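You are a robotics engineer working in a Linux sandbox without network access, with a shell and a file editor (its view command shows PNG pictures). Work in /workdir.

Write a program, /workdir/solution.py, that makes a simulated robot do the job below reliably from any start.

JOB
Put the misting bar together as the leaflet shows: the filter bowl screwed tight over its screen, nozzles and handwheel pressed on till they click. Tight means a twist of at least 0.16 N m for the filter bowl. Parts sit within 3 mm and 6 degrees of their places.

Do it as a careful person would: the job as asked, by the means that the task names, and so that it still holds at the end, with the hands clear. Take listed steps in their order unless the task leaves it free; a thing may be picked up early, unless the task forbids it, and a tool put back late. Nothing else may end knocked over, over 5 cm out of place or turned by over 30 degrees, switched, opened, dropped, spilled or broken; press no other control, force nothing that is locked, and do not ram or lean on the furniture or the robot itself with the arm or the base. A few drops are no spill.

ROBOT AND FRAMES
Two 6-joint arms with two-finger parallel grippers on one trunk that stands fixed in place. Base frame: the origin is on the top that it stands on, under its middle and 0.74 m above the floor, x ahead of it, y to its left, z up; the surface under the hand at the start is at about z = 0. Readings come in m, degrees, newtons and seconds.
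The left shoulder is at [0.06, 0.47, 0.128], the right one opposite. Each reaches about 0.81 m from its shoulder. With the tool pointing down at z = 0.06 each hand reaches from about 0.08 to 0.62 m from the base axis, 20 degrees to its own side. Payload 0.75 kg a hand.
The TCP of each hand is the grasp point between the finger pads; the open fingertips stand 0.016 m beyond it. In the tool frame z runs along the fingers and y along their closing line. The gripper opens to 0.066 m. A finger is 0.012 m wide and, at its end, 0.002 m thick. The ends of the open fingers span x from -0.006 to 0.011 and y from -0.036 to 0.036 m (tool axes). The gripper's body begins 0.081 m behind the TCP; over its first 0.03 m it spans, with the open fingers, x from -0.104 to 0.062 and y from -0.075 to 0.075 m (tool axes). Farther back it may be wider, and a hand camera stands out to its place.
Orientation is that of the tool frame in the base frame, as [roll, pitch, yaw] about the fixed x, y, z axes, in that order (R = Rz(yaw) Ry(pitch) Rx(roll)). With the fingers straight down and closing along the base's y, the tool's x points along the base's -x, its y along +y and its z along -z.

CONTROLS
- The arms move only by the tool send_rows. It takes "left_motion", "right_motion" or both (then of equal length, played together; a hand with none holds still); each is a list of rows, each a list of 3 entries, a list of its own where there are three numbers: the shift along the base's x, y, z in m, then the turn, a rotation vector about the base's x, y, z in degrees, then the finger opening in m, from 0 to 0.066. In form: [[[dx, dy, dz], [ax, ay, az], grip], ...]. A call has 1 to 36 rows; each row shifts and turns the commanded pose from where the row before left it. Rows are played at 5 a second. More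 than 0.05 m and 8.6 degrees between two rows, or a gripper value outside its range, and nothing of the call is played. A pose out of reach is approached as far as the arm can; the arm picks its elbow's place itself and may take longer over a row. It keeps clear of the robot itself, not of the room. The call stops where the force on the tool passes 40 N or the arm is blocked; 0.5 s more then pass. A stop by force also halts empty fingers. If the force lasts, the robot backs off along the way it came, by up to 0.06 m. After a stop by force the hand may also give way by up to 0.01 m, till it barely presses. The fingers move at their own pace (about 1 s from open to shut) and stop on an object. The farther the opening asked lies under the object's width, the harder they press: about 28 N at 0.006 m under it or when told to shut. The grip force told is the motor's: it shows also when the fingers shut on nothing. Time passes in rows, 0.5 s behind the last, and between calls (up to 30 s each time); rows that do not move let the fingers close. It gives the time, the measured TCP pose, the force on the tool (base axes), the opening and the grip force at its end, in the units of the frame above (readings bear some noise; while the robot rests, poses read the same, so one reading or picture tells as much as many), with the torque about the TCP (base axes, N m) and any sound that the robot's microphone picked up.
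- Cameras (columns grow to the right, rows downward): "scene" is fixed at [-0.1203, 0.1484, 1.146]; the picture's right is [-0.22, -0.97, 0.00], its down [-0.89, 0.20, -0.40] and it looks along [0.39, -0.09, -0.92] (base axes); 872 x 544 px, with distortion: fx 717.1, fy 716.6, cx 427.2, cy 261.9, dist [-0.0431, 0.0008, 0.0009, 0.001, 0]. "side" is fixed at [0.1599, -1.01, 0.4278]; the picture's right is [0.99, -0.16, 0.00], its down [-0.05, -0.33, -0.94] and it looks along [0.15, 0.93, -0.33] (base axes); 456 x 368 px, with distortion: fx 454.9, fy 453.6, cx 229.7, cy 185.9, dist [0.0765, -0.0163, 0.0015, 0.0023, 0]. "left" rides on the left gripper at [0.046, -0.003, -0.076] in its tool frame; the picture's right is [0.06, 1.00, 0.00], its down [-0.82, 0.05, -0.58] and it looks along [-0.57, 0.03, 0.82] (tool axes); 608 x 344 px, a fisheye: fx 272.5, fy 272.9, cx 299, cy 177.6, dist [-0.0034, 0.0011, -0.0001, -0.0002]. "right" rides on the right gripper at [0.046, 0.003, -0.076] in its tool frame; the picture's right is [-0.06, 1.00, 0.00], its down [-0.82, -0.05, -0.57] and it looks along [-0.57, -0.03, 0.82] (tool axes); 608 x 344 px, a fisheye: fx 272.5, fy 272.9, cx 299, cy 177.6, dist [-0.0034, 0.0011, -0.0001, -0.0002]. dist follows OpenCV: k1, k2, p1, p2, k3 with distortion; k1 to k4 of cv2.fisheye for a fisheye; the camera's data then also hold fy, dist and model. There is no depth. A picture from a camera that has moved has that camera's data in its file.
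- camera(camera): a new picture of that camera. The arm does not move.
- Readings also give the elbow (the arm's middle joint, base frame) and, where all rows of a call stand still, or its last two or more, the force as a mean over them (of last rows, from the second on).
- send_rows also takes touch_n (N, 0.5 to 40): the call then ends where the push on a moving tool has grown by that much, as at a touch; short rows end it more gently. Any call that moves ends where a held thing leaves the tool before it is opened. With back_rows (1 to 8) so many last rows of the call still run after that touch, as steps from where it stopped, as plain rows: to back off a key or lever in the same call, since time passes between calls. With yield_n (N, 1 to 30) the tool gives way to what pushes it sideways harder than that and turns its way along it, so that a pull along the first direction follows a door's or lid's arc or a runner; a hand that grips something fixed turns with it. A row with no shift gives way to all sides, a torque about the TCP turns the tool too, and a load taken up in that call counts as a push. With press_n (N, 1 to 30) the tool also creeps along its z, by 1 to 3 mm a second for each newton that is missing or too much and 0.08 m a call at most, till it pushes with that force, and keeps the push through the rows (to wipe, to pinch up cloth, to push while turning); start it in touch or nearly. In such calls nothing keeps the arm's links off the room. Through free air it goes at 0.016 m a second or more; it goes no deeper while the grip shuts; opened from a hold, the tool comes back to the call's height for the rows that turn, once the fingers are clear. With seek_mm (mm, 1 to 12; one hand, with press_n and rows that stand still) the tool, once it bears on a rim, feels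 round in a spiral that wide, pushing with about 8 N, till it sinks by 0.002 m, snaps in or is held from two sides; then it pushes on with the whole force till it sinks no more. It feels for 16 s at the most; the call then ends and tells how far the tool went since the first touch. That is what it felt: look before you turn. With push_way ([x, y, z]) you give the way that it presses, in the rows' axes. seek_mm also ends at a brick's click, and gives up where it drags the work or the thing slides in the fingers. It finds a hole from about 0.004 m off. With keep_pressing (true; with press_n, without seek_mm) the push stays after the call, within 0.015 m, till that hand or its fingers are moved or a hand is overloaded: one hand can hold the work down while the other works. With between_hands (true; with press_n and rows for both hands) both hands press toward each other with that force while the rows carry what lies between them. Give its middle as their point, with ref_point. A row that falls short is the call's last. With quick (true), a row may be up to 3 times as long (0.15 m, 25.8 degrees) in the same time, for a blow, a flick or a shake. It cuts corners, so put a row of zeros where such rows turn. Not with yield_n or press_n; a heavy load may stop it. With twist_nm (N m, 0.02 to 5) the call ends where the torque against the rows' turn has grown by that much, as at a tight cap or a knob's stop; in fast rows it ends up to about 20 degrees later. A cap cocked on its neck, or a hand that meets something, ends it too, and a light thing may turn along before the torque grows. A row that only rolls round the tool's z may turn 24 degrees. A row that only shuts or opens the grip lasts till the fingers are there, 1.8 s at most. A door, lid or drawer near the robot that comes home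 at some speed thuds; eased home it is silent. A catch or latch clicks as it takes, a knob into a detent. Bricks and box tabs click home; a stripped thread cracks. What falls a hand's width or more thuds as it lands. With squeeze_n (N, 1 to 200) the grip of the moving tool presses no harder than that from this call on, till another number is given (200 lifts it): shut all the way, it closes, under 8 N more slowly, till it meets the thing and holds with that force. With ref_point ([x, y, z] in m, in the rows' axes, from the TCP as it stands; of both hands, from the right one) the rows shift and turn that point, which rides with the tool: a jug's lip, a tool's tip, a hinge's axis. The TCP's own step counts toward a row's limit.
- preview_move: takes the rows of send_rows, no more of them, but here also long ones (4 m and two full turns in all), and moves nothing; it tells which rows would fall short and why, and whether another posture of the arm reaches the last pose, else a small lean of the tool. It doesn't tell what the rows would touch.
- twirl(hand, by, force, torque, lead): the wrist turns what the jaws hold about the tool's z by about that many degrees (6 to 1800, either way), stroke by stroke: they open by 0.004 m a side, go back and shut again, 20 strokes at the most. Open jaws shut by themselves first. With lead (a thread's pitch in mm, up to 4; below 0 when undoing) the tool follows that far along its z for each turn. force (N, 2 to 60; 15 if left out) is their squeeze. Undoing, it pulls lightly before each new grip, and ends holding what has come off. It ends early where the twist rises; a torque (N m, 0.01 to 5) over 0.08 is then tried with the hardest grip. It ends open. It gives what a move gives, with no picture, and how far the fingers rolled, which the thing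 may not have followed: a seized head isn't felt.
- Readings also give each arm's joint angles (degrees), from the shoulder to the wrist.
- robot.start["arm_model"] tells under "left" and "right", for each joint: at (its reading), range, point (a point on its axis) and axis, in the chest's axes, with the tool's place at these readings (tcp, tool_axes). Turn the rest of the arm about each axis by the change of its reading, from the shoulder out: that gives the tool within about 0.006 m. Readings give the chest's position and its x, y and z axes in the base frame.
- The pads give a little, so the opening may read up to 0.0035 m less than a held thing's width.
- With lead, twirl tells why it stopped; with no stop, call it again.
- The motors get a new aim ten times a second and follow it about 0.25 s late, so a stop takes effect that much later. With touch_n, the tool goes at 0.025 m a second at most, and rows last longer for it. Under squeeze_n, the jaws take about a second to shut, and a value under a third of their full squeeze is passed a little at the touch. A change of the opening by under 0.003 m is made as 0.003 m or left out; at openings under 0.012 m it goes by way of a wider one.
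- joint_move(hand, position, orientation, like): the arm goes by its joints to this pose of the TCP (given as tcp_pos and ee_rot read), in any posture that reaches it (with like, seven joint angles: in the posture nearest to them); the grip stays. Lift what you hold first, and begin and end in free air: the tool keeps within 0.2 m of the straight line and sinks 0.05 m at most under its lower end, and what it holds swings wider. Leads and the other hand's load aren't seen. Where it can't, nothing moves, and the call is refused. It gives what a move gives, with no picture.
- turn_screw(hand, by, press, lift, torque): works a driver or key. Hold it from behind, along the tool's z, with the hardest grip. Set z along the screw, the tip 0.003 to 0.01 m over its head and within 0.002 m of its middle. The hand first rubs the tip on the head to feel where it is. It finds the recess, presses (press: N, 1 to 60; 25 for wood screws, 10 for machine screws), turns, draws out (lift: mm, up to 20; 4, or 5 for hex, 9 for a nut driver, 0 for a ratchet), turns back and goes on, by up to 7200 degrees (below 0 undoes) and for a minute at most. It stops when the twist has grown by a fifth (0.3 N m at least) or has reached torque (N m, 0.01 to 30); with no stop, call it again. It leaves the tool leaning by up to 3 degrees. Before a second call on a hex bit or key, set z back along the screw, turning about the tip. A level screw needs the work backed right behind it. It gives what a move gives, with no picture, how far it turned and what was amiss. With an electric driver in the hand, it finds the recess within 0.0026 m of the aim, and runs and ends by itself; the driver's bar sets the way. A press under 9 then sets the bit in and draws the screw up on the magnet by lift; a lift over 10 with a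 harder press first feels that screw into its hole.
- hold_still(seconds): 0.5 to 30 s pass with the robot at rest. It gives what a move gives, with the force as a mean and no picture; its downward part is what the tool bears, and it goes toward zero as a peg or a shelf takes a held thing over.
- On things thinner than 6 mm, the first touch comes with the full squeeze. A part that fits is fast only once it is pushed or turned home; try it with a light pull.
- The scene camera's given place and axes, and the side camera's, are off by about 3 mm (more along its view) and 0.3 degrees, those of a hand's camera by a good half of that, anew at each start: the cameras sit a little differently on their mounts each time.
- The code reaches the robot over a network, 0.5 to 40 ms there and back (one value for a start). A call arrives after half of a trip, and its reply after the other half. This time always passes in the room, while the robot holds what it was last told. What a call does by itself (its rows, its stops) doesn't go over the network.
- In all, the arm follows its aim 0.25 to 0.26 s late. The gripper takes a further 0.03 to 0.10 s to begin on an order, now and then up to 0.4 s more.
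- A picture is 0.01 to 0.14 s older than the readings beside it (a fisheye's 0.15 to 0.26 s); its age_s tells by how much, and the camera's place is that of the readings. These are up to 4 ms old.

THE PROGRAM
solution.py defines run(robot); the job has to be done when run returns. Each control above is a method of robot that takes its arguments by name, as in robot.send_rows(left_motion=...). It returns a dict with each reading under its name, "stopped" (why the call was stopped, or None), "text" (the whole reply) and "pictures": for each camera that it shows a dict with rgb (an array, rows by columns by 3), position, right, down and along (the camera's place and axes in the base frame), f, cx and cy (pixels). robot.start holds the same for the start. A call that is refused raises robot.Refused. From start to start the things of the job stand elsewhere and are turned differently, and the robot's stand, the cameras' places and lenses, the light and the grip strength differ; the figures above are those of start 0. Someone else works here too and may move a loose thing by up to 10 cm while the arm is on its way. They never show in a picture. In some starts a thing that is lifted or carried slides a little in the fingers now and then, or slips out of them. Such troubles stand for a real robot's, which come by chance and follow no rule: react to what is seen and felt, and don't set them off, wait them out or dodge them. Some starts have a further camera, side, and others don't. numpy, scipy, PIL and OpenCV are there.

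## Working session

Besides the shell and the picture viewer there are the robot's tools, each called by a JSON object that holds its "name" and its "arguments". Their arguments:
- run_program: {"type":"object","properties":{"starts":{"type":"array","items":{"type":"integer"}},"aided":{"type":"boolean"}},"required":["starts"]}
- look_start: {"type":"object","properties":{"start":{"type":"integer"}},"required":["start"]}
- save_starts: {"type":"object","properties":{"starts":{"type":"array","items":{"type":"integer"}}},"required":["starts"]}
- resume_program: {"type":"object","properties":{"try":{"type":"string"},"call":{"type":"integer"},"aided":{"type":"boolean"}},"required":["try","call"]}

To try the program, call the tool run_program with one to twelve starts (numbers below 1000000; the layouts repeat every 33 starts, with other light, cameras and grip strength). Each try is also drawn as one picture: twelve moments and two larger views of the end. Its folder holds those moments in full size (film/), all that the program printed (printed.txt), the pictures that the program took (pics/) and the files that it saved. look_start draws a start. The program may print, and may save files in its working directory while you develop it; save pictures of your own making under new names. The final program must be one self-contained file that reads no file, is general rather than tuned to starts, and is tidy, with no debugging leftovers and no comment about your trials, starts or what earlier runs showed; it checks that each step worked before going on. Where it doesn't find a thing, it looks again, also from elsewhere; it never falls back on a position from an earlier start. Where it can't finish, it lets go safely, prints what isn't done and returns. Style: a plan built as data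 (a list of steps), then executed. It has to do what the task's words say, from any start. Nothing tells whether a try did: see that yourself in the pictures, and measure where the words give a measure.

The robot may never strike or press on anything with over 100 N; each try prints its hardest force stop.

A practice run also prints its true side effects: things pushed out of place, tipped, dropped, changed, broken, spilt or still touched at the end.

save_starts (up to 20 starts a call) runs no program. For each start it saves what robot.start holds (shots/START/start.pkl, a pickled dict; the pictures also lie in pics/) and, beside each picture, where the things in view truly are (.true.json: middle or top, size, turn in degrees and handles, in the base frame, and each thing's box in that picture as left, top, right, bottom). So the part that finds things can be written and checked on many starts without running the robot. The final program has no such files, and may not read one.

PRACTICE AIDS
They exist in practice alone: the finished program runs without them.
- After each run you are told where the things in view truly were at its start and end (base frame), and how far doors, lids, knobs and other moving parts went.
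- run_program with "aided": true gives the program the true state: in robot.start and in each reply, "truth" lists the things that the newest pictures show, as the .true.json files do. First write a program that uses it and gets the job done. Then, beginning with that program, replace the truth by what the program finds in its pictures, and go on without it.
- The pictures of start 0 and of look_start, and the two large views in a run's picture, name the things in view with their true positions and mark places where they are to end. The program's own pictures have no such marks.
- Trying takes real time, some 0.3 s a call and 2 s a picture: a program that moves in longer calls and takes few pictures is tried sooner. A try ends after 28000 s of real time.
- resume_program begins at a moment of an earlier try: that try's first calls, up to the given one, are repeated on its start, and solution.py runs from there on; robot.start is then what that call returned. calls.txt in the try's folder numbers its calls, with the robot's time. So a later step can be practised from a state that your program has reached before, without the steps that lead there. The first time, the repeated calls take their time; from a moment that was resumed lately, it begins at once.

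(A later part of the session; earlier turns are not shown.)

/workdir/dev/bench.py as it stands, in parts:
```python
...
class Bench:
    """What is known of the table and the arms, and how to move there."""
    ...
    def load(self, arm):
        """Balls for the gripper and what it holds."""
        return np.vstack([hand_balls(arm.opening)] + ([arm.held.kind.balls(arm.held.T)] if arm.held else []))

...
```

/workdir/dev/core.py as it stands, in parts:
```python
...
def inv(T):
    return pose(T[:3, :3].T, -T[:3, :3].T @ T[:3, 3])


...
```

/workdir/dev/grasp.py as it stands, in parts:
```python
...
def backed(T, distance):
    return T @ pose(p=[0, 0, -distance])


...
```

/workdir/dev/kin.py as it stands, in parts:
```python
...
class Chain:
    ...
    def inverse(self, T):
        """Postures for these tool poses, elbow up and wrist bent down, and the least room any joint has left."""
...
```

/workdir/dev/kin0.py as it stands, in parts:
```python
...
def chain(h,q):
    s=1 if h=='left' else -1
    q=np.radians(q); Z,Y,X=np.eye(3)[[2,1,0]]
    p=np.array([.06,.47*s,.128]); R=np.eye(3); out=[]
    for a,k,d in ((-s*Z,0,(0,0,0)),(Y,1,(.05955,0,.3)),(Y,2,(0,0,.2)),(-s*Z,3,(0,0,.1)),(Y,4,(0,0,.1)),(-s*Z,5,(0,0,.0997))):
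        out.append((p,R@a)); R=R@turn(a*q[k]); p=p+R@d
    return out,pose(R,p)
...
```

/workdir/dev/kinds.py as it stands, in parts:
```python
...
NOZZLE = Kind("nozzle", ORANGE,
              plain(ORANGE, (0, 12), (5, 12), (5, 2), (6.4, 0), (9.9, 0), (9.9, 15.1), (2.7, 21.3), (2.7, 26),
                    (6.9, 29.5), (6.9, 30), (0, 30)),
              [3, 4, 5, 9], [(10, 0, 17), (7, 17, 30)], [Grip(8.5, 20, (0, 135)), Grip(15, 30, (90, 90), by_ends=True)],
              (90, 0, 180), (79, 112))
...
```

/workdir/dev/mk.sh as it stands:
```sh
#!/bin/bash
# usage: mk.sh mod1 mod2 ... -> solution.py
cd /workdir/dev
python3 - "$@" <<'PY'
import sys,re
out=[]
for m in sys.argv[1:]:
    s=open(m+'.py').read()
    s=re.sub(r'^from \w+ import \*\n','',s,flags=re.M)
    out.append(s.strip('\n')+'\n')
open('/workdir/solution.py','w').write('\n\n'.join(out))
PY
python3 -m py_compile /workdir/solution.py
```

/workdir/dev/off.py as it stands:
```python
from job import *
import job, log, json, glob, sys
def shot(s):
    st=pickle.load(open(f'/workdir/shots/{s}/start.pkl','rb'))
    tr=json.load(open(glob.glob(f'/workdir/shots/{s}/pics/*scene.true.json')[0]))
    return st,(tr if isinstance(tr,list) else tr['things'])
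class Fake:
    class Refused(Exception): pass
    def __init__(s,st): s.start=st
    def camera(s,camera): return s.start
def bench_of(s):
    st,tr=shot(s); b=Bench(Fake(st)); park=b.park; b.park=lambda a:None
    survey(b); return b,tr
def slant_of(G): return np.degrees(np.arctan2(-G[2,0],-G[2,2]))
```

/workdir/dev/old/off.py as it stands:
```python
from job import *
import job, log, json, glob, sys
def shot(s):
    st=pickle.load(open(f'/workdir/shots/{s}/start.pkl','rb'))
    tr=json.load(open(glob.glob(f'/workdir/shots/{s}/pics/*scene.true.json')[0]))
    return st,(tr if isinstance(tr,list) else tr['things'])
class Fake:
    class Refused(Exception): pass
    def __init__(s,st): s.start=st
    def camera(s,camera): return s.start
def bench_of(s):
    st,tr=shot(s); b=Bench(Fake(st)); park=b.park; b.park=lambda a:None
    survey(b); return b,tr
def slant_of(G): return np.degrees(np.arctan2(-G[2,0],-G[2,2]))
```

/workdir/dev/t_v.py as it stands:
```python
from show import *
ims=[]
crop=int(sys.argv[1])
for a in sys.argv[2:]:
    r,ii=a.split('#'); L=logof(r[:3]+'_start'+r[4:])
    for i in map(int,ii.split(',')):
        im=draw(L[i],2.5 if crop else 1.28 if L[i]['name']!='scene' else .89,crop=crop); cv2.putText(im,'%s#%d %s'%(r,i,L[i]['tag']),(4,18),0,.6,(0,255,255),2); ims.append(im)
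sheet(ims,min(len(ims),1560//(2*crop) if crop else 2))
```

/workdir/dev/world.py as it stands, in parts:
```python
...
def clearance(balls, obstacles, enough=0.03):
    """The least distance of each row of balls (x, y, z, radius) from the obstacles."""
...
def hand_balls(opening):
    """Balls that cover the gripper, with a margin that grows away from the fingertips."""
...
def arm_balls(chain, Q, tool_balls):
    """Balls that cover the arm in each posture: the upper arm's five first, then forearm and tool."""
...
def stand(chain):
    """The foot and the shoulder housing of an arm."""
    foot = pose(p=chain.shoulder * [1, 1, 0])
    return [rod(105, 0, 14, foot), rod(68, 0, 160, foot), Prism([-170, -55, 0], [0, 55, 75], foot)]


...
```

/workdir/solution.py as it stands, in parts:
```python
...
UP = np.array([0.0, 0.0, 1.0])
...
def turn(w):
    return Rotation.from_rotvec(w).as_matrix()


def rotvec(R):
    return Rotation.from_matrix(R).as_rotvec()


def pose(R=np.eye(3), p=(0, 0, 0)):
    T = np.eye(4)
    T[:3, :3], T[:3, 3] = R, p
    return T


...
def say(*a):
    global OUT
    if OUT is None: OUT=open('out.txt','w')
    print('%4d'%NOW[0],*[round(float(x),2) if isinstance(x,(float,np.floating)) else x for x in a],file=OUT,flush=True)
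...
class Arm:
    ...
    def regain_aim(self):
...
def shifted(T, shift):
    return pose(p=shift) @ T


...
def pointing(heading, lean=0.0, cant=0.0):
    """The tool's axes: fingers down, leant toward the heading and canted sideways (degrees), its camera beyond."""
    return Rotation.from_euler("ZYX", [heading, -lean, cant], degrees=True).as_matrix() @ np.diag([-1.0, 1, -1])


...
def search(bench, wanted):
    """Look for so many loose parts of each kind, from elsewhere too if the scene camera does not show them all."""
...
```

```bash
cd /workdir/dev && cat world.py kin.py rig.py
```

```text
from shapes import *
from kin import *


class Prism:
    """An obstacle: a box between two corners (mm) in some frame, grown sideways by a radius."""

    def __init__(self, lo, hi, frame=np.eye(4), radius=0.0):
        lo, hi = np.array(lo) * MM, np.array(hi) * MM
        centre = frame @ pose(p=(lo + hi) / 2)
        self.back, self.half, self.radius = inv(centre), (hi - lo) / 2, radius * MM
        reach = np.abs(centre[:3, :3]) @ (self.half + [self.radius, self.radius, 0])
        self.lo, self.hi = centre[:3, 3] - reach, centre[:3, 3] + reach

    def distance(self, X):
        x, y, z = (np.abs(apply(self.back, X)) - self.half).T
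        flat = np.hypot(np.maximum(x, 0), np.maximum(y, 0)) + np.minimum(np.maximum(x, y), 0) - self.radius
        return np.hypot(np.maximum(flat, 0), np.maximum(z, 0)) + np.minimum(np.maximum(flat, z), 0)


def rod(radius, z0, z1, frame):
    return Prism([0, 0, z0], [0, 0, z1], frame, radius)


def clearance(balls, obstacles, enough=0.03):
    """The least distance of each row of balls (x, y, z, radius) from the obstacles."""
    flat = balls.reshape(-1, 4)
    lo, hi = (flat[:, :3] - flat[:, 3:] - enough).T.copy(), (flat[:, :3] + flat[:, 3:] + enough).T.copy()
    least = np.full(len(flat), enough)
    for thing in obstacles:
        near = np.flatnonzero(((lo < thing.hi[:, None]) & (hi > thing.lo[:, None])).all(0))
        if len(near):
            least[near] = np.minimum(least[near], thing.distance(flat[near, :3]) - flat[near, 3])
    return least.reshape(balls.shape[:-1]).min(-1)


def hand_balls(opening):
    """Balls that cover the gripper, with a margin that grows away from the fingertips."""
    balls = [(x, y, -98, 25) for x in (-14, 10) for y in (-57, -28, 0, 28, 57)]
    balls += [(-86, 0, -112, 38), (-55, 0, -120, 33), (50, 0, -86, 20), (35, 0, -105, 24), (0, 0, -130, 47),
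              (0, 0, -165, 47)]
    for side in (-1, 1):
        balls += [(x, side * (opening / 2 / MM + 13.5), z, 15) for x in (-19, -1, 16) for z in (-44, -60, -76)]
        for z in (16.3, 11, 4, -4, -13, -23, -34):
            k = (16.3 - z) / 51
            balls += [(x, side * (opening / 2 / MM + y), z, 1.5 + 3 * k)
                      for x in np.linspace(-1.8 - 18.3 * k, 8 + 10.1 * k, 3 + (k > 0.5)) for y in (5 * k, 2 + 22 * k)]
    return np.array(balls) * MM


def carried(T, balls):
    """The balls as they lie in each of the frames T."""
    centres = np.einsum("nij,kj->nki", T[:, :3, :3], balls[:, :3]) + T[:, None, :3, 3]
    return np.concatenate([centres, np.broadcast_to(balls[:, 3:], centres.shape[:2] + (1,))], 2)


def arm_balls(chain, Q, tool_balls):
    """Balls that cover the arm in each posture: the upper arm's five first, then forearm and tool."""
    points, axes, T = chain.forward(Q)
    shoulder, elbow, wrist = points[:, 1], points[:, 2], points[:, 4]
    corner = elbow - np.sin(chain.crook) * np.cross(axes[:, 1], elbow - shoulder)
    links = [(shoulder, corner, t, 0.055) for t in (0.4, 0.55, 0.7, 0.85, 1)]
    links += [(elbow, wrist, t, 0.05 if t < 0.8 else 0.06) for t in np.linspace(0, 1, 8)]
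    balls = np.stack([np.c_[a + (b - a) * t, np.full(len(T), r)] for a, b, t, r in links], 1)
    return np.concatenate([balls, carried(T, tool_balls)], 1)


TABLE = Prism([-2000, -2000, -500], [2000, 2000, 0])
FIXTURES = [Prism([-2000, 600, 0], [2000, 900, 2000]), rod(62, 0, 25, at()), rod(32, 0, 1100, at())]


def stand(chain):
    """The foot and the shoulder housing of an arm."""
    foot = pose(p=chain.shoulder * [1, 1, 0])
    return [rod(105, 0, 14, foot), rod(68, 0, 160, foot), Prism([-170, -55, 0], [0, 55, 75], foot)]


def route(start, goal, waypoints, is_free):
    """The shortest chain of postures from start to goal by way of the waypoints whose every leg is free, or None."""
    nodes = np.vstack([start, goal, waypoints])
    cost = np.linalg.norm((nodes[:, None] - nodes) * [1, 1, 0.8, 0.4, 0.5, 0.3], axis=2) + 0.15
    checked = set()
    for _ in range(150):
        before = dijkstra(cost, indices=0, return_predecessors=True)[1]
        if before[1] < 0:
            break
        path = [1]
        while path[0]:
            path.insert(0, before[path[0]])
        for a, b in zip(path, path[1:]):
            if (a, b) not in checked and not is_free(nodes[a], nodes[b]):
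                cost[a, b] = cost[b, a] = np.inf
                break
            checked.add((a, b))
        else:
            return nodes[path]
    return None
from core import *


def spin(axis, angle):
    return Rotation.from_rotvec(np.multiply.outer(angle, axis)).as_matrix()


def wrap(angle):
    return (angle + np.pi) % (2 * np.pi) - np.pi


class Chain:
    """The kinematics of one arm; joint angles are in radians, one row a posture."""

    def __init__(self, start, name):
        model = start["arm_model"][name]
        point = np.array(model["point"])
        upper = point[3] - point[1]
        self.sense = np.sign(model["axis"][0][2])
        self.shoulder = point[1] + np.round(start["chest position"], 3)
        self.upper, self.fore = np.linalg.norm(upper), np.linalg.norm(point[5] - point[3])
        self.hand = np.linalg.norm(model["tcp"] - point[5])
        heading = self.sense * np.radians(model["at"][0])
        self.crook = np.arctan2(upper[:2] @ [np.cos(heading), np.sin(heading)], upper[2]) - np.radians(model["at"][1])
        self.limits = np.radians(np.delete(model["range"], 2, 0))

    def forward(self, Q):
        """The joints' points and axes, and the tool's poses."""
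        Q = np.atleast_2d(Q)
        roll, pitch = UP * self.sense, np.array([0.0, 1, 0])
        links = [(roll, 0 * UP), (pitch, self.upper * np.array([np.sin(self.crook), 0, np.cos(self.crook)])),
                 (pitch, self.fore * UP), (roll, 0 * UP), (pitch, 0 * UP), (roll, self.hand * UP)]
        R, p = np.tile(np.eye(3), (len(Q), 1, 1)), np.tile(self.shoulder, (len(Q), 1))
        points, axes = [], []
        for angle, (axis, link) in zip(Q.T, links):
            points.append(p)
            axes.append(R @ axis)
            R = R @ spin(axis, angle)
            p = p + R @ link
        T = np.tile(np.eye(4), (len(Q), 1, 1))
        T[:, :3, :3], T[:, :3, 3] = R, p
        return np.stack(points, 1), np.stack(axes, 1), T

    def tool(self, q):
        return self.forward(q)[2][0]

    def jacobian(self, q):
        """Turn and shift of the tool (base axes) for each joint."""
        points, axes, T = (x[0] for x in self.forward(q))
        return np.c_[axes, np.cross(axes, T[:3, 3] - points)].T

    def inverse(self, T):
        """Postures for these tool poses, elbow up and wrist bent down, and the least room any joint has left."""
        T = np.reshape(T, (-1, 4, 4))
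        w = T[:, :3, 3] - self.hand * T[:, :3, 2] - self.shoulder
        heading, far = np.arctan2(w[:, 1], w[:, 0]), np.linalg.norm(w, axis=1)
        bend = np.arccos(np.clip((far ** 2 - self.upper ** 2 - self.fore ** 2) / (2 * self.upper * self.fore), -1, 1))
        lean = np.arccos(w[:, 2] / far) - np.arctan2(self.fore * np.sin(bend), self.upper + self.fore * np.cos(bend))
        W = (spin(UP, heading) @ spin([0, 1, 0], lean + bend)).transpose(0, 2, 1) @ T[:, :3, :3]
        Q = np.stack([self.sense * heading, lean - self.crook, bend + self.crook,
                      self.sense * np.arctan2(W[:, 1, 2], W[:, 0, 2]), np.arccos(np.clip(W[:, 2, 2], -1, 1)),
                      self.sense * np.arctan2(W[:, 2, 1], -W[:, 2, 0])], 1)
        return Q, self.room(Q)

    def room(self, Q):
        """How far (radians) postures keep from the joints' ends, a straight elbow and a straight wrist."""
        lo = np.maximum(self.limits[:, 0], [-9, -9, self.crook + 0.12, -9, 0.15, -9])
        return np.minimum(Q - lo, self.limits[:, 1] - Q).min(-1)

    def weight(self, Q):
        """Roughly the torque of gravity on each joint (N m)."""
        points, axes, T = self.forward(Q)
        masses = [(1, 0.8, (points[:, 1] + points[:, 2]) / 2), (2, 0.55, 0.4 * points[:, 2] + 0.6 * points[:, 4]),
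                  (5, 0.7, points[:, 4] + T[:, :3, :3] @ [-0.02, 0, 0.09])]
        return sum((np.arange(6) <= last) * (np.cross(centre[:, None] - points, -9.81 * mass * UP) * axes).sum(2)
                   for last, mass, centre in masses)

    def read(self, reply, name):
        """The posture that best fits all of a reply's readings."""
        q = np.radians(np.delete(reply[name + "_joint angles"], 2))
        T, R = self.tool(q), Rotation.from_euler("xyz", reply[name + "_ee_rot"], degrees=True).as_matrix()
        miss = np.r_[rotvec(R @ T[:3, :3].T), reply[name + "_tcp_pos"] - T[:3, 3]]
        J, w = self.jacobian(q), np.repeat([1 / 0.001, 1 / 0.0001], 3) ** 2
        return q + np.linalg.solve(J.T * w @ J + np.eye(6) / 0.0008 ** 2, J.T @ (w * miss))
from world import *
from log import *

HANDS = ("left", "right")


class Trouble(Exception):
    """A step did not go as meant."""


class Gauge:
    """A Kalman filter for the joints' zero errors, the cameras' mounts and the pipe's place."""

    SLOT = {"left": 0, "right": 12, "scene": 24, "pipe": 30}

    def __init__(self, start, chains):
        self.chains, self.x = chains, np.zeros(36)
        self.mounts = {name: inv(chain.tool(chain.read(start, name))) @ View(start["pictures"][name]).given
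                       for name, chain in chains.items()}
        arm = [np.diag(np.radians([1, 0.7, 1, 2.5, 2.5, 2.5]) ** 2), doubt_about([0, 0, 0], 0.25, 0.002)]
        self.cov = block_diag(*arm, *arm, doubt_about([0, 0, 0], 0.35, 0.004), np.zeros((6, 6)))
        self.pipe_guess = None

    def share(self, name, x, skip=0):
        first = self.SLOT[name] + skip
        return (self.x if x is None else x)[first:first + 6]

    def offsets(self, name, x=None):
        return self.share(name, x)

    def mount(self, name, x=None):
        return self.mounts[name] @ nudge(self.share(name, x, 6))

    def pipe(self, x=None):
        return self.pipe_guess @ nudge(self.share("pipe", x))

    def camera(self, view, x=None):
        if view.name == "scene":
            return view.given @ nudge(self.share("scene", x))
        chain = self.chains[view.name]
        return chain.tool(view.read + self.offsets(view.name, x)) @ self.mount(view.name, x)

    def loosen_pipe(self, angle, shift, guess=None):
        """Allow for the pipe having turned (degrees) and slid (m) on the table, or begin anew from a guess."""
        if guess is not None:
            self.pipe_guess, self.x[30:], self.cov[30:], self.cov[:, 30:] = guess, 0, 0, 0
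        self.cov[30:, 30:] += np.diag(np.array([1e-4, 1e-4, np.radians(angle), shift, shift, 1e-5]) ** 2)

    def slope(self, predict, origin, x):
        v = gap(origin, predict(x))
        return v, np.stack([gap(origin, predict(x + d)) - v for d in np.eye(36) * 1e-6], 1) / 1e-6

    def sight(self, view, solids, predict, blur, least, **how):
        """Fit solids to a picture where predict(x) expects them, and learn from the fit if it scores enough."""
        prior = predict(self.x)
        H = self.slope(predict, prior, self.x)[1]
        fit = locate(view, solids, prior, 2 * H @ self.cov @ H.T + 4 * blur, **how)
        if fit.score >= least:
            soften = np.linalg.inv(np.eye(6) + fit.info @ blur)
            info, pull, x = soften @ fit.info, soften @ fit.pull, self.x
            for _ in range(2):
                v, H = self.slope(predict, fit.T, x)
                cov = np.linalg.solve(np.eye(36) + self.cov @ H.T @ info @ H, self.cov)
                x = self.x + cov @ H.T @ (pull - info @ (v + H @ (self.x - x)))
            self.x, self.cov = x, (cov + cov.T) / 2
        return fit


def between(A, B, shares):
    """Poses on the straight way from A to B."""
    w = rotvec(B[:3, :3] @ A[:3, :3].T)
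    return np.array([pose(turn(w * s) @ A[:3, :3], A[:3, 3] + (B[:3, 3] - A[:3, 3]) * s) for s in shares])


class Arm:
    """Moves one arm to true postures, allowing for its joints' zero errors, give and friction."""

    GIVE = np.radians([0.2, 0.185, 0.17, 0.7, 0.8, 0.6])
    FRICTION = np.radians([0.24, 0.05, 0.15, 0.1, 0.12, 0.28])
    LOAD_FRICTION = np.radians([0, 0.11, 0.1, 0, 0, 0])
    WIDEST = 0.066

    def __init__(self, robot, name, gauge):
        self.robot, self.name, self.gauge, self.chain = robot, name, gauge, gauge.chains[name]
        self.side, self.trim, self.push = np.zeros(6), np.zeros(6), np.zeros(3)
        self.grip, self.clicks, self.other, self.held = self.WIDEST, 0, None, None
        self.note(robot.start)
        self.lose_aim()

    @property
    def q(self):
        return self.read + self.gauge.offsets(self.name)

    @property
    def tool(self):
        return self.chain.tool(self.q)

    @property
    def goal(self):
        return self.wanted + self.gauge.offsets(self.name)

    @property
    def target(self):
        return self.chain.tool(self.goal)

    def note(self, reply):
        self.reply, self.read = reply, self.chain.read(reply, self.name)
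        self.opening = reply[self.name + "_opening"]
        self.clicks += any(line.startswith("heard") and ("snap" in line or "click" in line)
                           for line in reply["text"].splitlines())
        said(self)  #dbg

    def lose_aim(self):
        """After a stop the commanded pose is known only roughly, till regain_aim sets it afresh."""
        self.aim, self.wanted, self.aim_known = self.chain.tool(self.read), self.read, False
        self.trim, self.push = np.zeros(6), np.zeros(3)

    def regain_aim(self):
        if not self.aim_known:
            self.side, self.trim = np.zeros(6), np.zeros(6)
            q = self.commands(self.read[None], self.side, np.zeros((1, 3)))[0]
            T = self.chain.tool(q)
            try:
                self.note(self.robot.joint_move(
                    hand=self.name, position=T[:3, 3].tolist(), like=np.degrees(np.insert(q, 2, 0)).tolist(),
                    orientation=Rotation.from_matrix(T[:3, :3]).as_euler("xyz", degrees=True).tolist()))
            except self.robot.Refused:
                return
            self.aim, self.wanted, self.aim_known = T, self.read, True
            self.check(self.reply["stopped"])

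    def check(self, stopped):
        """A stop sets the commanded poses of both arms to the measured ones."""
        if stopped:
            self.other.read = self.other.chain.read(self.reply, self.other.name)
            self.lose_aim()
            self.other.lose_aim()
            raise Trouble(stopped)

    def commands(self, reads, sides, pushes):
        """The joint aims that bring the readings there while the tool pushes with these forces."""
        points, axes, T = self.chain.forward(reads)
        effort = np.einsum("nji,ni->nj", np.cross(axes, T[:, None, :3, 3] - points), pushes)
        load, sides = self.chain.weight(reads) - effort, sides * (sides * effort > -1)
        return reads - self.GIVE * load + sides * (self.FRICTION + self.LOAD_FRICTION * np.abs(load)) + self.trim

    def send(self, aims, rest=0, **how):
        """Play rows through these commanded poses, then so many rows at rest. Rows count to a tenth of a millimetre."""
        rows = []
        for T in aims:
            v = gap(self.aim, T)
            for left in range(1 + int(max(np.linalg.norm(v[3:]) / 0.049, np.linalg.norm(v[:3]) / 0.148)), 0, -1):
                shift = np.round((T[:3, 3] - self.aim[:3, 3]) / left, 4)
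                w = np.round(np.degrees(rotvec(T[:3, :3] @ self.aim[:3, :3].T)) / left, 2)
                rows.append([shift.tolist(), w.tolist(), self.grip])
                self.aim = pose(turn(np.radians(w)) @ self.aim[:3, :3], self.aim[:3, 3] + shift)
        rows += [[[0, 0, 0], [0, 0, 0], self.grip]] * rest
        for first in range(0, len(rows), 36):
            try:
                self.note(self.robot.send_rows(**{self.name + "_motion": rows[first:first + 36]}, **how))
            except self.robot.Refused as refusal:
                self.check(str(refusal))
            self.check(self.reply["stopped"])

    def follow(self, Q, push=(0, 0, 0), rest=2, **how):
        """Go through true postures, one a row, while the tool's push changes evenly to the one given."""
        reads, sides = Q - self.gauge.offsets(self.name), []
        for step in np.diff(np.vstack([self.wanted, reads]), axis=0):
            self.side = np.where(np.abs(step) > 3e-4, np.sign(step), self.side)
            sides.append(self.side)
        pushes = np.linspace(self.push, push, len(Q) + 1)[1:]
        self.wanted, self.push = reads[-1], pushes[-1]
        self.send(self.chain.forward(self.commands(reads, np.array(sides), pushes))[2], rest, **how)

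    def roll(self, degrees, step=8.0, **how):
        """Turn the wrist about the tool's z, keeping the push."""
        change = np.eye(6)[5] * self.chain.sense * np.radians(degrees)
        shares = np.linspace(0, 1, 2 + int(abs(degrees) / step))[1:, None]
        self.follow(self.goal + change * shares, self.push, **how)

    def swing(self, q, rest=2):
        """Go evenly in all joints, easing in and out."""
        start = self.goal
        rows = 2 + int(np.linalg.norm((q - start) * [14, 14, 13, 9, 10, 9]))
        self.trim = self.trim * 0.7 ** (rows - 2)
        share = np.linspace(0, 1, rows + 1)[1:, None]
        self.follow(start + (q - start) * (share - 0.1 * np.sin(2 * np.pi * share)), rest=rest)

    def slide(self, T, step=0.012, push=(0, 0, 0), rest=2):
        """Take the tool along a straight line, by at most so much a row."""
        start = self.target
        v = gap(start, T)
        rows = 1 + int(max(np.linalg.norm(v[3:]) / step, np.linalg.norm(v[:3]) * 0.2 / step,
                           np.linalg.norm(push - self.push) / 5))
        Q, room = self.chain.inverse(between(start, T, np.linspace(0, 1, rows + 1)[1:]))
        if room.min() < -0.1 or np.abs(np.diff(np.vstack([self.goal, Q]), axis=0)).max() > 0.8:
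            raise Trouble("the way leaves the arm's reach")
        self.follow(Q, push, rest)

    def miss(self, point):
        """How far a point of the tool (in its frame) lies from where it is wanted."""
        return apply(self.tool, point) - apply(self.target, point)

    def settle(self, point, way=-UP, near=0.9 * MM):
        """Bring that point of the tool onto its line of approach. The joints stick in small moves, so each try backs
        off and comes in again."""
        T = self.target
        for _ in range(5):
            miss = self.miss(point)
            if np.linalg.norm(miss - 0.6 * way * (miss @ way)) < near:
                break
            change = -0.6 * np.linalg.pinv(self.chain.jacobian(self.q), 0.02)[:, 3:] @ miss
            self.trim = self.trim + change
            if abs(change[0]) > 3e-4:
                self.side = np.r_[np.sign(change[0]), self.side[1:]]
            self.follow(self.chain.inverse([pose(p=-way * back * MM) @ T for back in (6, 12, 12, 6, 0)])[0])

    def fingers_to(self, opening, **how):
        self.grip = float(np.clip(opening, 0, self.WIDEST))
        self.send([], rest=2, **how)
```

```bash
cd /workdir/dev && python3 t_v.py 0 026_67#96,100,103,127,138,137 && grep -n "short by" ../runs/026_start67/calls.txt | head -3 | cut -c1-400; sed -n 1,3p ../runs/026_start67/calls.txt | cut -c1-300
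```

```text
1 0.1 s camera
2 1.6 s joint_move
3 4.2 s send_rows
```

View /workdir/dev/a.png

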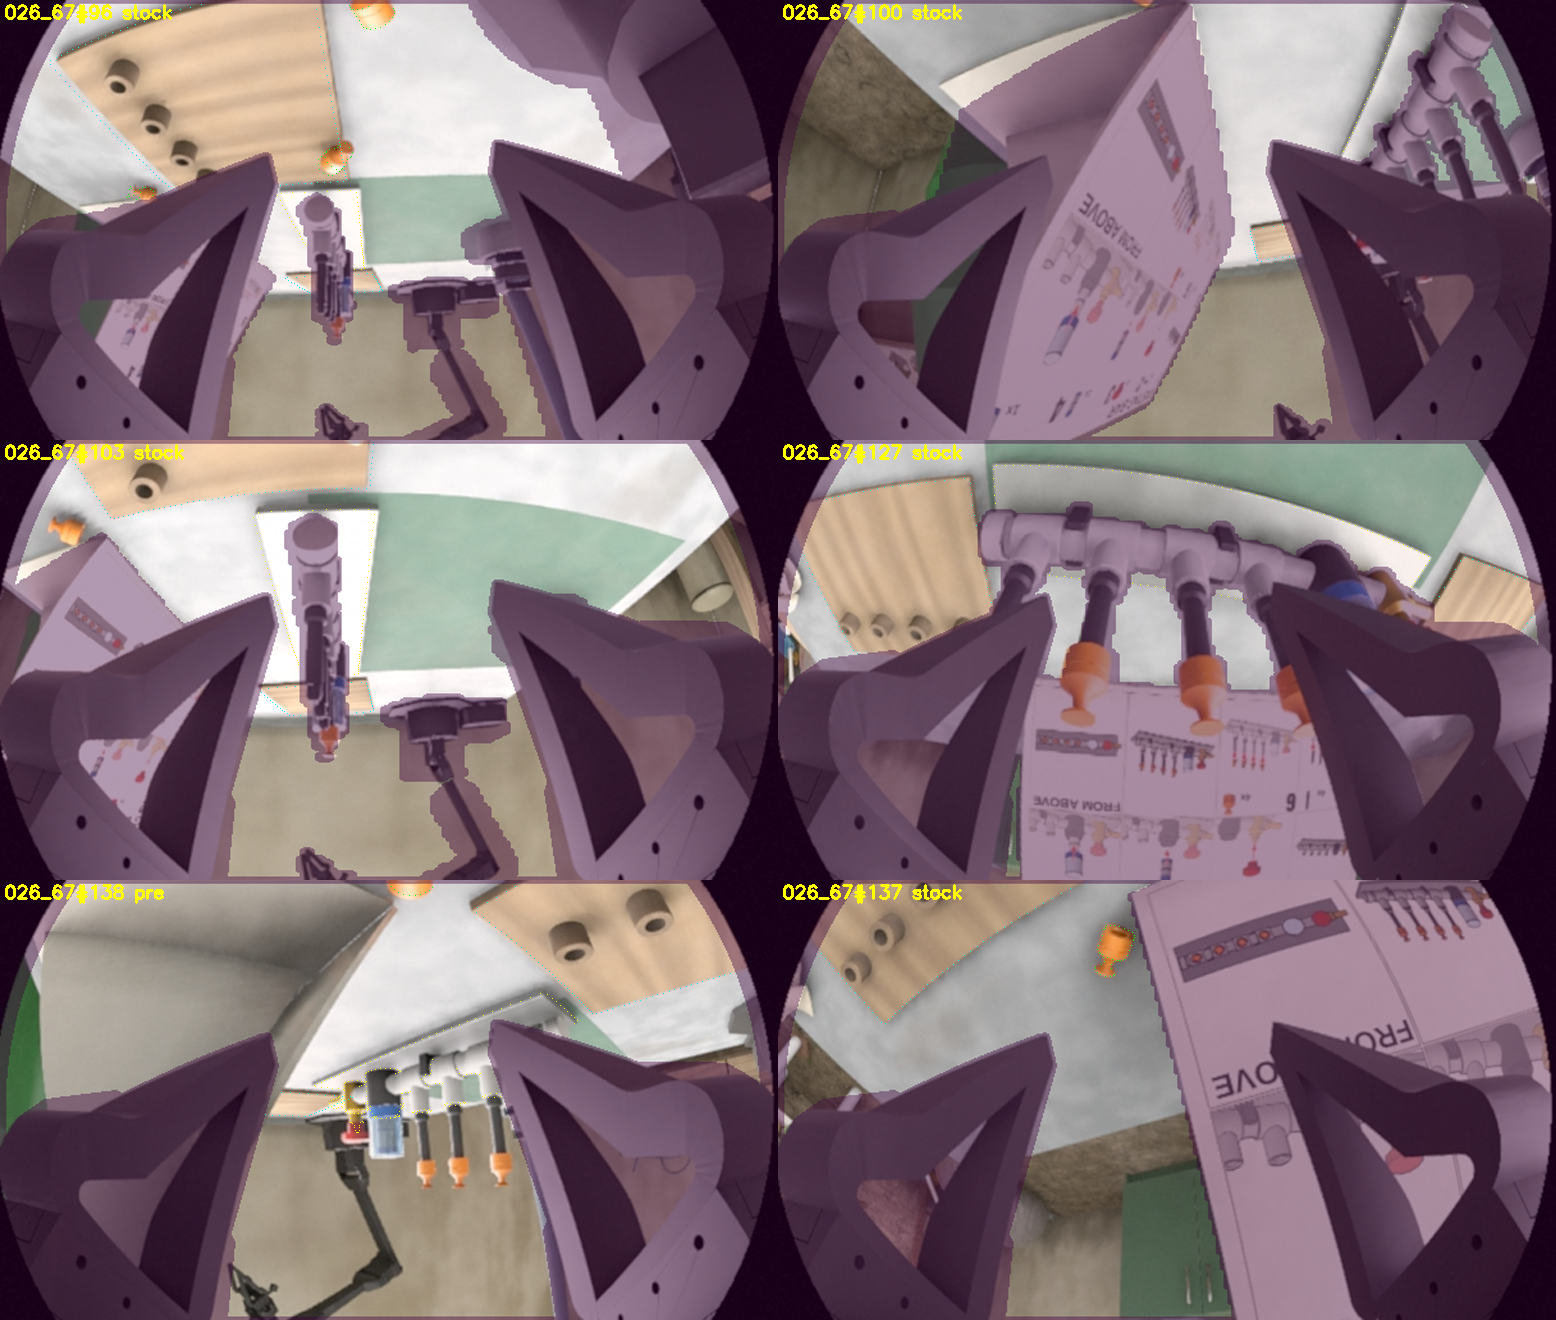

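```bash
cd /workdir/dev && export OMP_NUM_THREADS=1 OPENBLAS_NUM_THREADS=1 && grep -l "out of reach" ../runs/*/out.txt; cat > t_self.py <<'EOF'
from off import *
L=pickle.load(open('../runs/026_start67/log.pkl','rb'))
st,_=shot(1); b=Bench(Fake(st)); arm=b.arms[1]
for i,sl in ((79,-130),(97,130),(107,-90)):
    e=L[i]; T=e['cam']@inv(e['mount']); P=e['things'][0][1]
    d=(inv(T)@P@np.r_[NOZZLE.middle,1])[2]-0.012
    print(i,'tool',T[:3,3],T[:3,2],'d',d)
    for back in (d,0.03,0.02,0.01,0):
        T2=backed(T,back-d); Q,s=arm.chain.inverse(T2)
        body=arm_balls(arm.chain,Q,hand_balls(0.038))
        own=np.linalg.norm(body[:, 13:29, None, :3] - body[:, None, :9, :3], axis=3) - body[:, 13:29, None, 3] - 0.03
        print('  back %.3f'%back,np.degrees(Q[0]).round(),'own %.0f'%(own.min()*1000),np.unravel_index(own.argmin(),own.shape),'stand',[round(clearance(body[:,9:],[o],0.2)[0]*1000) for o in stand(arm.chain)])
EOF
python3 t_self.py
```

```text
../runs/022_start34/out.txt
../runs/026_start67/out.txt
79 tool [ 0.19 -0.37  0.05] [ 0.28 -0.55 -0.79] d 0.05345080789582034
  back 0.053 [ 70.  -8. 146. -28.  73. -30.] own 108 (np.int64(0), np.int64(15), np.int64(8)) stand [43, 37, 79]
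  back 0.030 [ 67.  -6. 149. -31.  67. -29.] own 111 (np.int64(0), np.int64(15), np.int64(8)) stand [31, 29, 66]
  back 0.020 [ 66.  -5. 150. -32.  65. -29.] own 112 (np.int64(0), np.int64(15), np.int64(8)) stand [26, 26, 61]
  back 0.010 [ 65.  -4. 151. -33.  62. -28.] own 113 (np.int64(0), np.int64(15), np.int64(8)) stand [21, 23, 58]
  back 0.000 [ 63.  -2. 152. -35.  60. -27.] own 114 (np.int64(0), np.int64(15), np.int64(8)) stand [16, 20, 55]
97 tool [ 0.18 -0.35  0.1 ] [ 0.24 -0.59 -0.77] d 0.1027742967780236
  back 0.103 [ 73.  -9. 136. -24.  86. 149.] own 79 (np.int64(0), np.int64(10), np.int64(8)) stand [80, 66, 110]
  back 0.030 [ 65.  -5. 147. -30.  70. 151.] own 107 (np.int64(0), np.int64(10), np.int64(8)) stand [34, 33, 73]
  back 0.020 [ 64.  -4. 148. -31.  68. 151.] own 110 (np.int64(0), np.int64(15), np.int64(8)) stand [30, 30, 68]
  back 0.010 [ 63.  -3. 149. -33.  65. 152.] own 112 (np.int64(0), np.int64(15), np.int64(8)) stand [25, 26, 64]
  back 0.000 [ 61.  -2. 151. -34.  63. 153.] own 113 (np.int64(0), np.int64(15), np.int64(8)) stand [20, 23, 61]
107 tool [ 0.21 -0.37  0.12] [-0.16 -0.06 -0.98] d 0.09977381933055274
  back 0.100 [ 32. -24. 135.   2.  78. -83.] own 105 (np.int64(0), np.int64(15), np.int64(8)) stand [105, 68, 133]
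  back 0.030 [ 33. -18. 146.   3.  62. -83.] own 113 (np.int64(0), np.int64(15), np.int64(8)) stand [44, 34, 102]
  back 0.020 [ 33. -17. 147.   3.  60. -83.] own 114 (np.int64(0), np.int64(15), np.int64(8)) stand [38, 32, 99]
  back 0.010 [ 33. -15. 148.   3.  57. -83.] own 116 (np.int64(0), np.int64(15), np.int64(8)) stand [33, 30, 92]
  back 0.000 [ 33. -14. 149.   3.  54. -83.] own 117 (np.int64(0), np.int64(15), np.int64(8)) stand [28, 28, 86]
```

```bash
cd /workdir/dev && grep -B8 -A8 "out of reach" ../runs/022_start34/out.txt | cut -c1-230 | head -60; python3 - <<'EOF'
import pickle
st=pickle.load(open('/workdir/shots/1/start.pkl','rb'))
print(st['arm_model']['right']['range'])
EOF
grep -h "  grasp " ../runs/02[2-6]*/out.txt | awk '{gsub(/[\[\]]/," "); x=$4; y=$5; if ($3=="r"||$3=="r") {}; d=sqrt((x-60)^2+((y<0?-y:y)-470)^2); if (d<260) print int(d), $0}' | sort -n | head -30 | cut -c1-150
```

```text
 752     pipe scene 0.69 370 [-0.04 -0.12  0.09  1.89  0.02 -0.32] #92
 752   stock scene #93
 752       nozzle [ 214.  -415.8    9.9] tilt 90 head -63 sc 0.76
 752       nozzle [ 243.7 -268.4   20.4] tilt 112 head -115 sc 0.75
 757   stock right #94
 757       nozzle [ 211.7 -416.4    9.7] tilt 91 head -63 sc 0.88
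 757   grasp nozzle [ 211.7 -416.4    9.7] tilt 91 head -63 sc 0.88 right 2.94 slant -90 38.0
 765     pre nozzle [ 211.1 -415.5    8.6] tilt 93 head -63 sc 0.88 0.8 [-0.55  0.96 -1.09] #95
 769     right hand out of reach, approached as far as the arm can: row 1 (row 1: the arm would meet the robot's body; short by 0.004 m and 0.0 degrees)
 769     at grasp miss [ 0.57 -0.48 13.33] F [-0.4  0.6  0.4] open 37.6 0.0
 769     shut miss [ 0.57 -0.48 13.33] F [-0.4  0.6  0.4] open 37.6 0.0
 771 TROUBLE the fingers did not get round the nozzle as they should
 771 STEP press nozzle 2 on 2 (real 855 s)
 781     pipe scene 0.7 370 [-0.03 -0.1   0.03  1.38 -0.02 -0.37] #96
 781   stock scene #97
 781       nozzle [ 214.4 -416.2    9.9] tilt 90 head -66 sc 0.75
 781       nozzle [ 243.7 -268.3   20.3] tilt 113 head -114 sc 0.75
[[-175.0, 175.0], [-104.0, 70.0], [0.0, 0.0], [2.0, 178.0], [-175.0, 175.0], [-105.0, 126.0], [-175.0, 175.0]]
71  186   grasp r bowl  431.7 358.6  39.3  tilt 0 head -159 sc 0.63 left 0.39 slant -0 59.0
72  193   grasp r bowl  429.3 358.5  40.2  tilt 0 head 21 sc 0.77 left 0.39 slant 0 59.0
72  216   grasp r bowl  429.6 358.6  39.3  tilt 1 head 160 sc 0.75 left 0.39 slant 0 59.0
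73  213   grasp r bowl  428.4 310.2  40.1  tilt 0 head -76 sc 0.79 left 0.39 slant 0 59.0
74  212   grasp r bowl  425.5 359.9  40.2  tilt 0 head 22 sc 0.76 left 0.39 slant 0 59.0
74  316   grasp r bowl  425.3 359.   39.3  tilt 1 head -167 sc 0.74 left 0.39 slant 0 59.0
75  379   grasp r bowl  424.2 359.   39.4  tilt 1 head -178 sc 0.73 left 0.39 slant 0 59.0
75  668   grasp r bowl  425.  359.4  39.3  tilt 1 head -161 sc 0.74 left 0.39 slant 0 59.0
81  306   grasp r bowl  414.4 367.7  40.4  tilt 0 head -97 sc 0.75 left 0.39 slant 0 59.0
85  424   grasp r bowl  409.5 125.6  21.3  tilt 92 head -117 sc 0.78 right 1.07 slant -45 59.0
86  706   grasp r bowl  407.9 314.3  39.2  tilt 0 head -177 sc 0.76 left 0.39 slant 0 59.0
92  606   grasp r bowl  541.  401.2  31.   tilt 1 head 160 sc 0.71 left 0.39 slant -0 59.0
98  434   grasp r bowl  392.2 322.3  39.1  tilt 1 head 159 sc 0.78 left 0.4 slant 0 59.0
104  204   grasp r bowl  384.9 355.9  40.1  tilt 1 head 29 sc 0.73 left 0.39 slant 0 59.0
105  222   grasp r bowl  383.6 355.   39.7  tilt 0 head -145 sc 0.57 left 0.48 slant -0 59.0
105  447   grasp r bowl  383.5 359.9  39.7  tilt 1 head -176 sc 0.79 left 0.39 slant -0 59.0
106  262   grasp r bowl  382.2 364.7  29.2  tilt 97 head 158 sc 0.50 left 1.93 slant -60 59.0
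107  474   grasp r bowl  381.4 272.5  39.4  tilt 0 head -172 sc 0.75 left 0.4 slant 0 59.0
108  193   grasp r bowl  380.  360.9  40.   tilt 0 head -82 sc 0.74 left 0.39 slant 0 59.0
108  196   grasp r bowl  379.3 370.   40.6  tilt 0 head -23 sc 0.67 left 0.39 slant 0 59.0
109  188   grasp r bowl  378.4 366.4  39.8  tilt 0 head -70 sc 0.76 left 0.39 slant -0 59.0
109  192   grasp r bowl  379.  363.1  40.2  tilt 0 head 45 sc 0.78 left 0.39 slant 0 59.0
109  198   grasp r bowl  378.5 361.8  40.3  tilt 0 head -25 sc 0.77 left 0.39 slant 0 59.0
112  184   grasp r bowl  374.9 358.9  40.1  tilt 0 head -75 sc 0.77 left 0.39 slant -0 59.0
113  203   grasp r bowl  373.4 362.4  39.8  tilt 0 head 52 sc 0.75 left 0.39 slant 0 59.0
113  205   grasp r bowl  374.1 363.6  39.8  tilt 0 head 77 sc 0.75 left 0.39 slant 0 59.0
114  223   grasp r bowl  372.6 366.8  39.4  tilt 0 head -174 sc 0.73 left 0.39 slant -0 59.0
115  197   grasp r bowl  371.  369.1  40.3  tilt 0 head -123 sc 0.80 left 0.39 slant -0 59.0
115  282   grasp r bowl  370.9 369.1  40.1  tilt 0 head -11 sc 0.70 left 0.47 slant -0 59.0
116  182   grasp r bowl  370.5 369.3  40.2  tilt 0 head -127 sc 0.78 left 0.39 slant -0 59.0
```

```bash
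cd /workdir/dev && cat > e7.py <<'EOF'
def run(robot):
    import re
    b=Bench(robot)
    for arm in b.arms:
        arm.regain_aim()
        for head in (0,40,75):
          h=np.radians(head)*(-1 if arm.name=='left' else 1); d=np.array([np.cos(h),np.sin(h),0])
          for lean in (-35,0,30):
            for tw in (0,90,170):
              for z in (0.022,0.08):
                R=pointing(np.degrees(h),lean)@turn(UP*np.radians(tw))
                # a line toward the shoulder, in 5 mm steps
                P=[pose(R,arm.chain.shoulder*[1,1,0]+d*r+UP*z) for r in np.arange(0.30+0.002*lean,0.02,-0.008)][:34]
                rows=[]; A=arm.aim
                for T in [shifted(P[0],UP*0.1)]+P:
                    rows.append([(T[:3,3]-A[:3,3]).tolist(),np.degrees(rotvec(T[:3,:3]@A[:3,:3].T)).tolist(),0.04]); A=T
                try: t=robot.preview_move(**{arm.name+'_motion':rows})['text']
                except robot.Refused as e: say('refused',str(e)[:200]); continue
                m=re.search(r'row (\d+): ([^;]*); short by ([\d.]+)',t)
                if not m: say(arm.name,head,lean,tw,z,'ok',t[:100]); continue
                k=max(int(m.group(1))-2,0); T=P[k]; T=shifted(T,d*float(m.group(3)))
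                Q,s=arm.chain.inverse(T); body=arm_balls(arm.chain,Q,hand_balls(0.04))
                say(arm.name,head,lean,tw,z,'row',k,m.group(2)[:30],m.group(3),np.degrees(Q[0]).round(),'stand',[round(clearance(body[:,9:],[o],0.2)[0]*1000) for o in stand(arm.chain)],'wrist',[round(clearance(body[:,9:13],[o],0.2)[0]*1000) for o in stand(arm.chain)])
EOF
cp ../solution.py old/solution_026.py; ./mk.sh core log track shapes kin world rig kinds see marks bench e7
```

```text
(no output)
```

{"name": "run_program", "arguments": {"starts": [0]}}

```text
start 0: the program ran to its end; ended at 3 s after 110 calls; force stops 0; side effects: none; picture: runs/027_start0/film.png
truly, at the start (base frame, m): misting pipe middle [0.309, 0.015, 0.04], turned -86.0 degrees; black riser middle [0.435, -0.237, 0.053], turned -90.0 degrees; black riser middle [0.435, -0.289, 0.053], turned -90.0 degrees; black riser middle [0.435, -0.341, 0.053], turned -90.0 degrees; black riser middle [0.435, -0.393, 0.053], turned -90.0 degrees; filter screen middle [0.43, 0.265, 0.037], turned -90.0 degrees; orange mist nozzle middle [0.168, -0.244, 0.01], turned 127.0 degrees; orange mist nozzle middle [0.501, -0.48, 0.01], turned 104.0 degrees; orange mist nozzle middle [0.407, -0.138, 0.01], turned 46.0 degrees; orange mist nozzle middle [0.243, -0.244, 0.01], turned 162.0 degrees; filter bowl middle [0.43, 0.36, 0.04], turned 180.0 degrees; red handwheel middle [0.331, 0.402, 0.022], turned 57.0 degrees; seed cloth middle [0.326, -0.501, 0.024], its own corners [[0.227, -0.481, 0.014], [0.301, -0.509, 0.001], [0.419, -0.518, 0.001], [0.319, -0.46, 0.038]], 14% lying open; parts board middle [0.39, -0.315, 0.012], turned -90.0 degrees; parts board middle [0.39, 0.33, 0.004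], turned -90.0 degrees
truly, at the end (base frame, m): misting pipe middle [0.309, 0.015, 0.04], turned -86.0 degrees; black riser middle [0.435, -0.237, 0.053], turned -90.0 degrees; black riser middle [0.435, -0.289, 0.053], turned -90.0 degrees; black riser middle [0.435, -0.341, 0.053], turned -90.0 degrees; black riser middle [0.435, -0.393, 0.053], turned -90.0 degrees; filter screen middle [0.43, 0.265, 0.037], turned -90.0 degrees; orange mist nozzle middle [0.168, -0.244, 0.01], turned 127.0 degrees; orange mist nozzle middle [0.501, -0.48, 0.01], turned 104.0 degrees; orange mist nozzle middle [0.407, -0.138, 0.01], turned 46.0 degrees; orange mist nozzle middle [0.243, -0.244, 0.01], turned 162.0 degrees; filter bowl middle [0.43, 0.36, 0.04], turned 180.0 degrees; red handwheel middle [0.331, 0.402, 0.022], turned 57.0 degrees; seed cloth middle [0.326, -0.501, 0.024], its own corners [[0.227, -0.481, 0.014], [0.301, -0.509, 0.001], [0.419, -0.518, 0.001], [0.319, -0.46, 0.038]], 14% lying open; parts board middle [0.39, -0.315, 0.012], turned -90.0 degrees; parts board middle [0.39, 0.33, 0.004], turned -90.0 degrees
```

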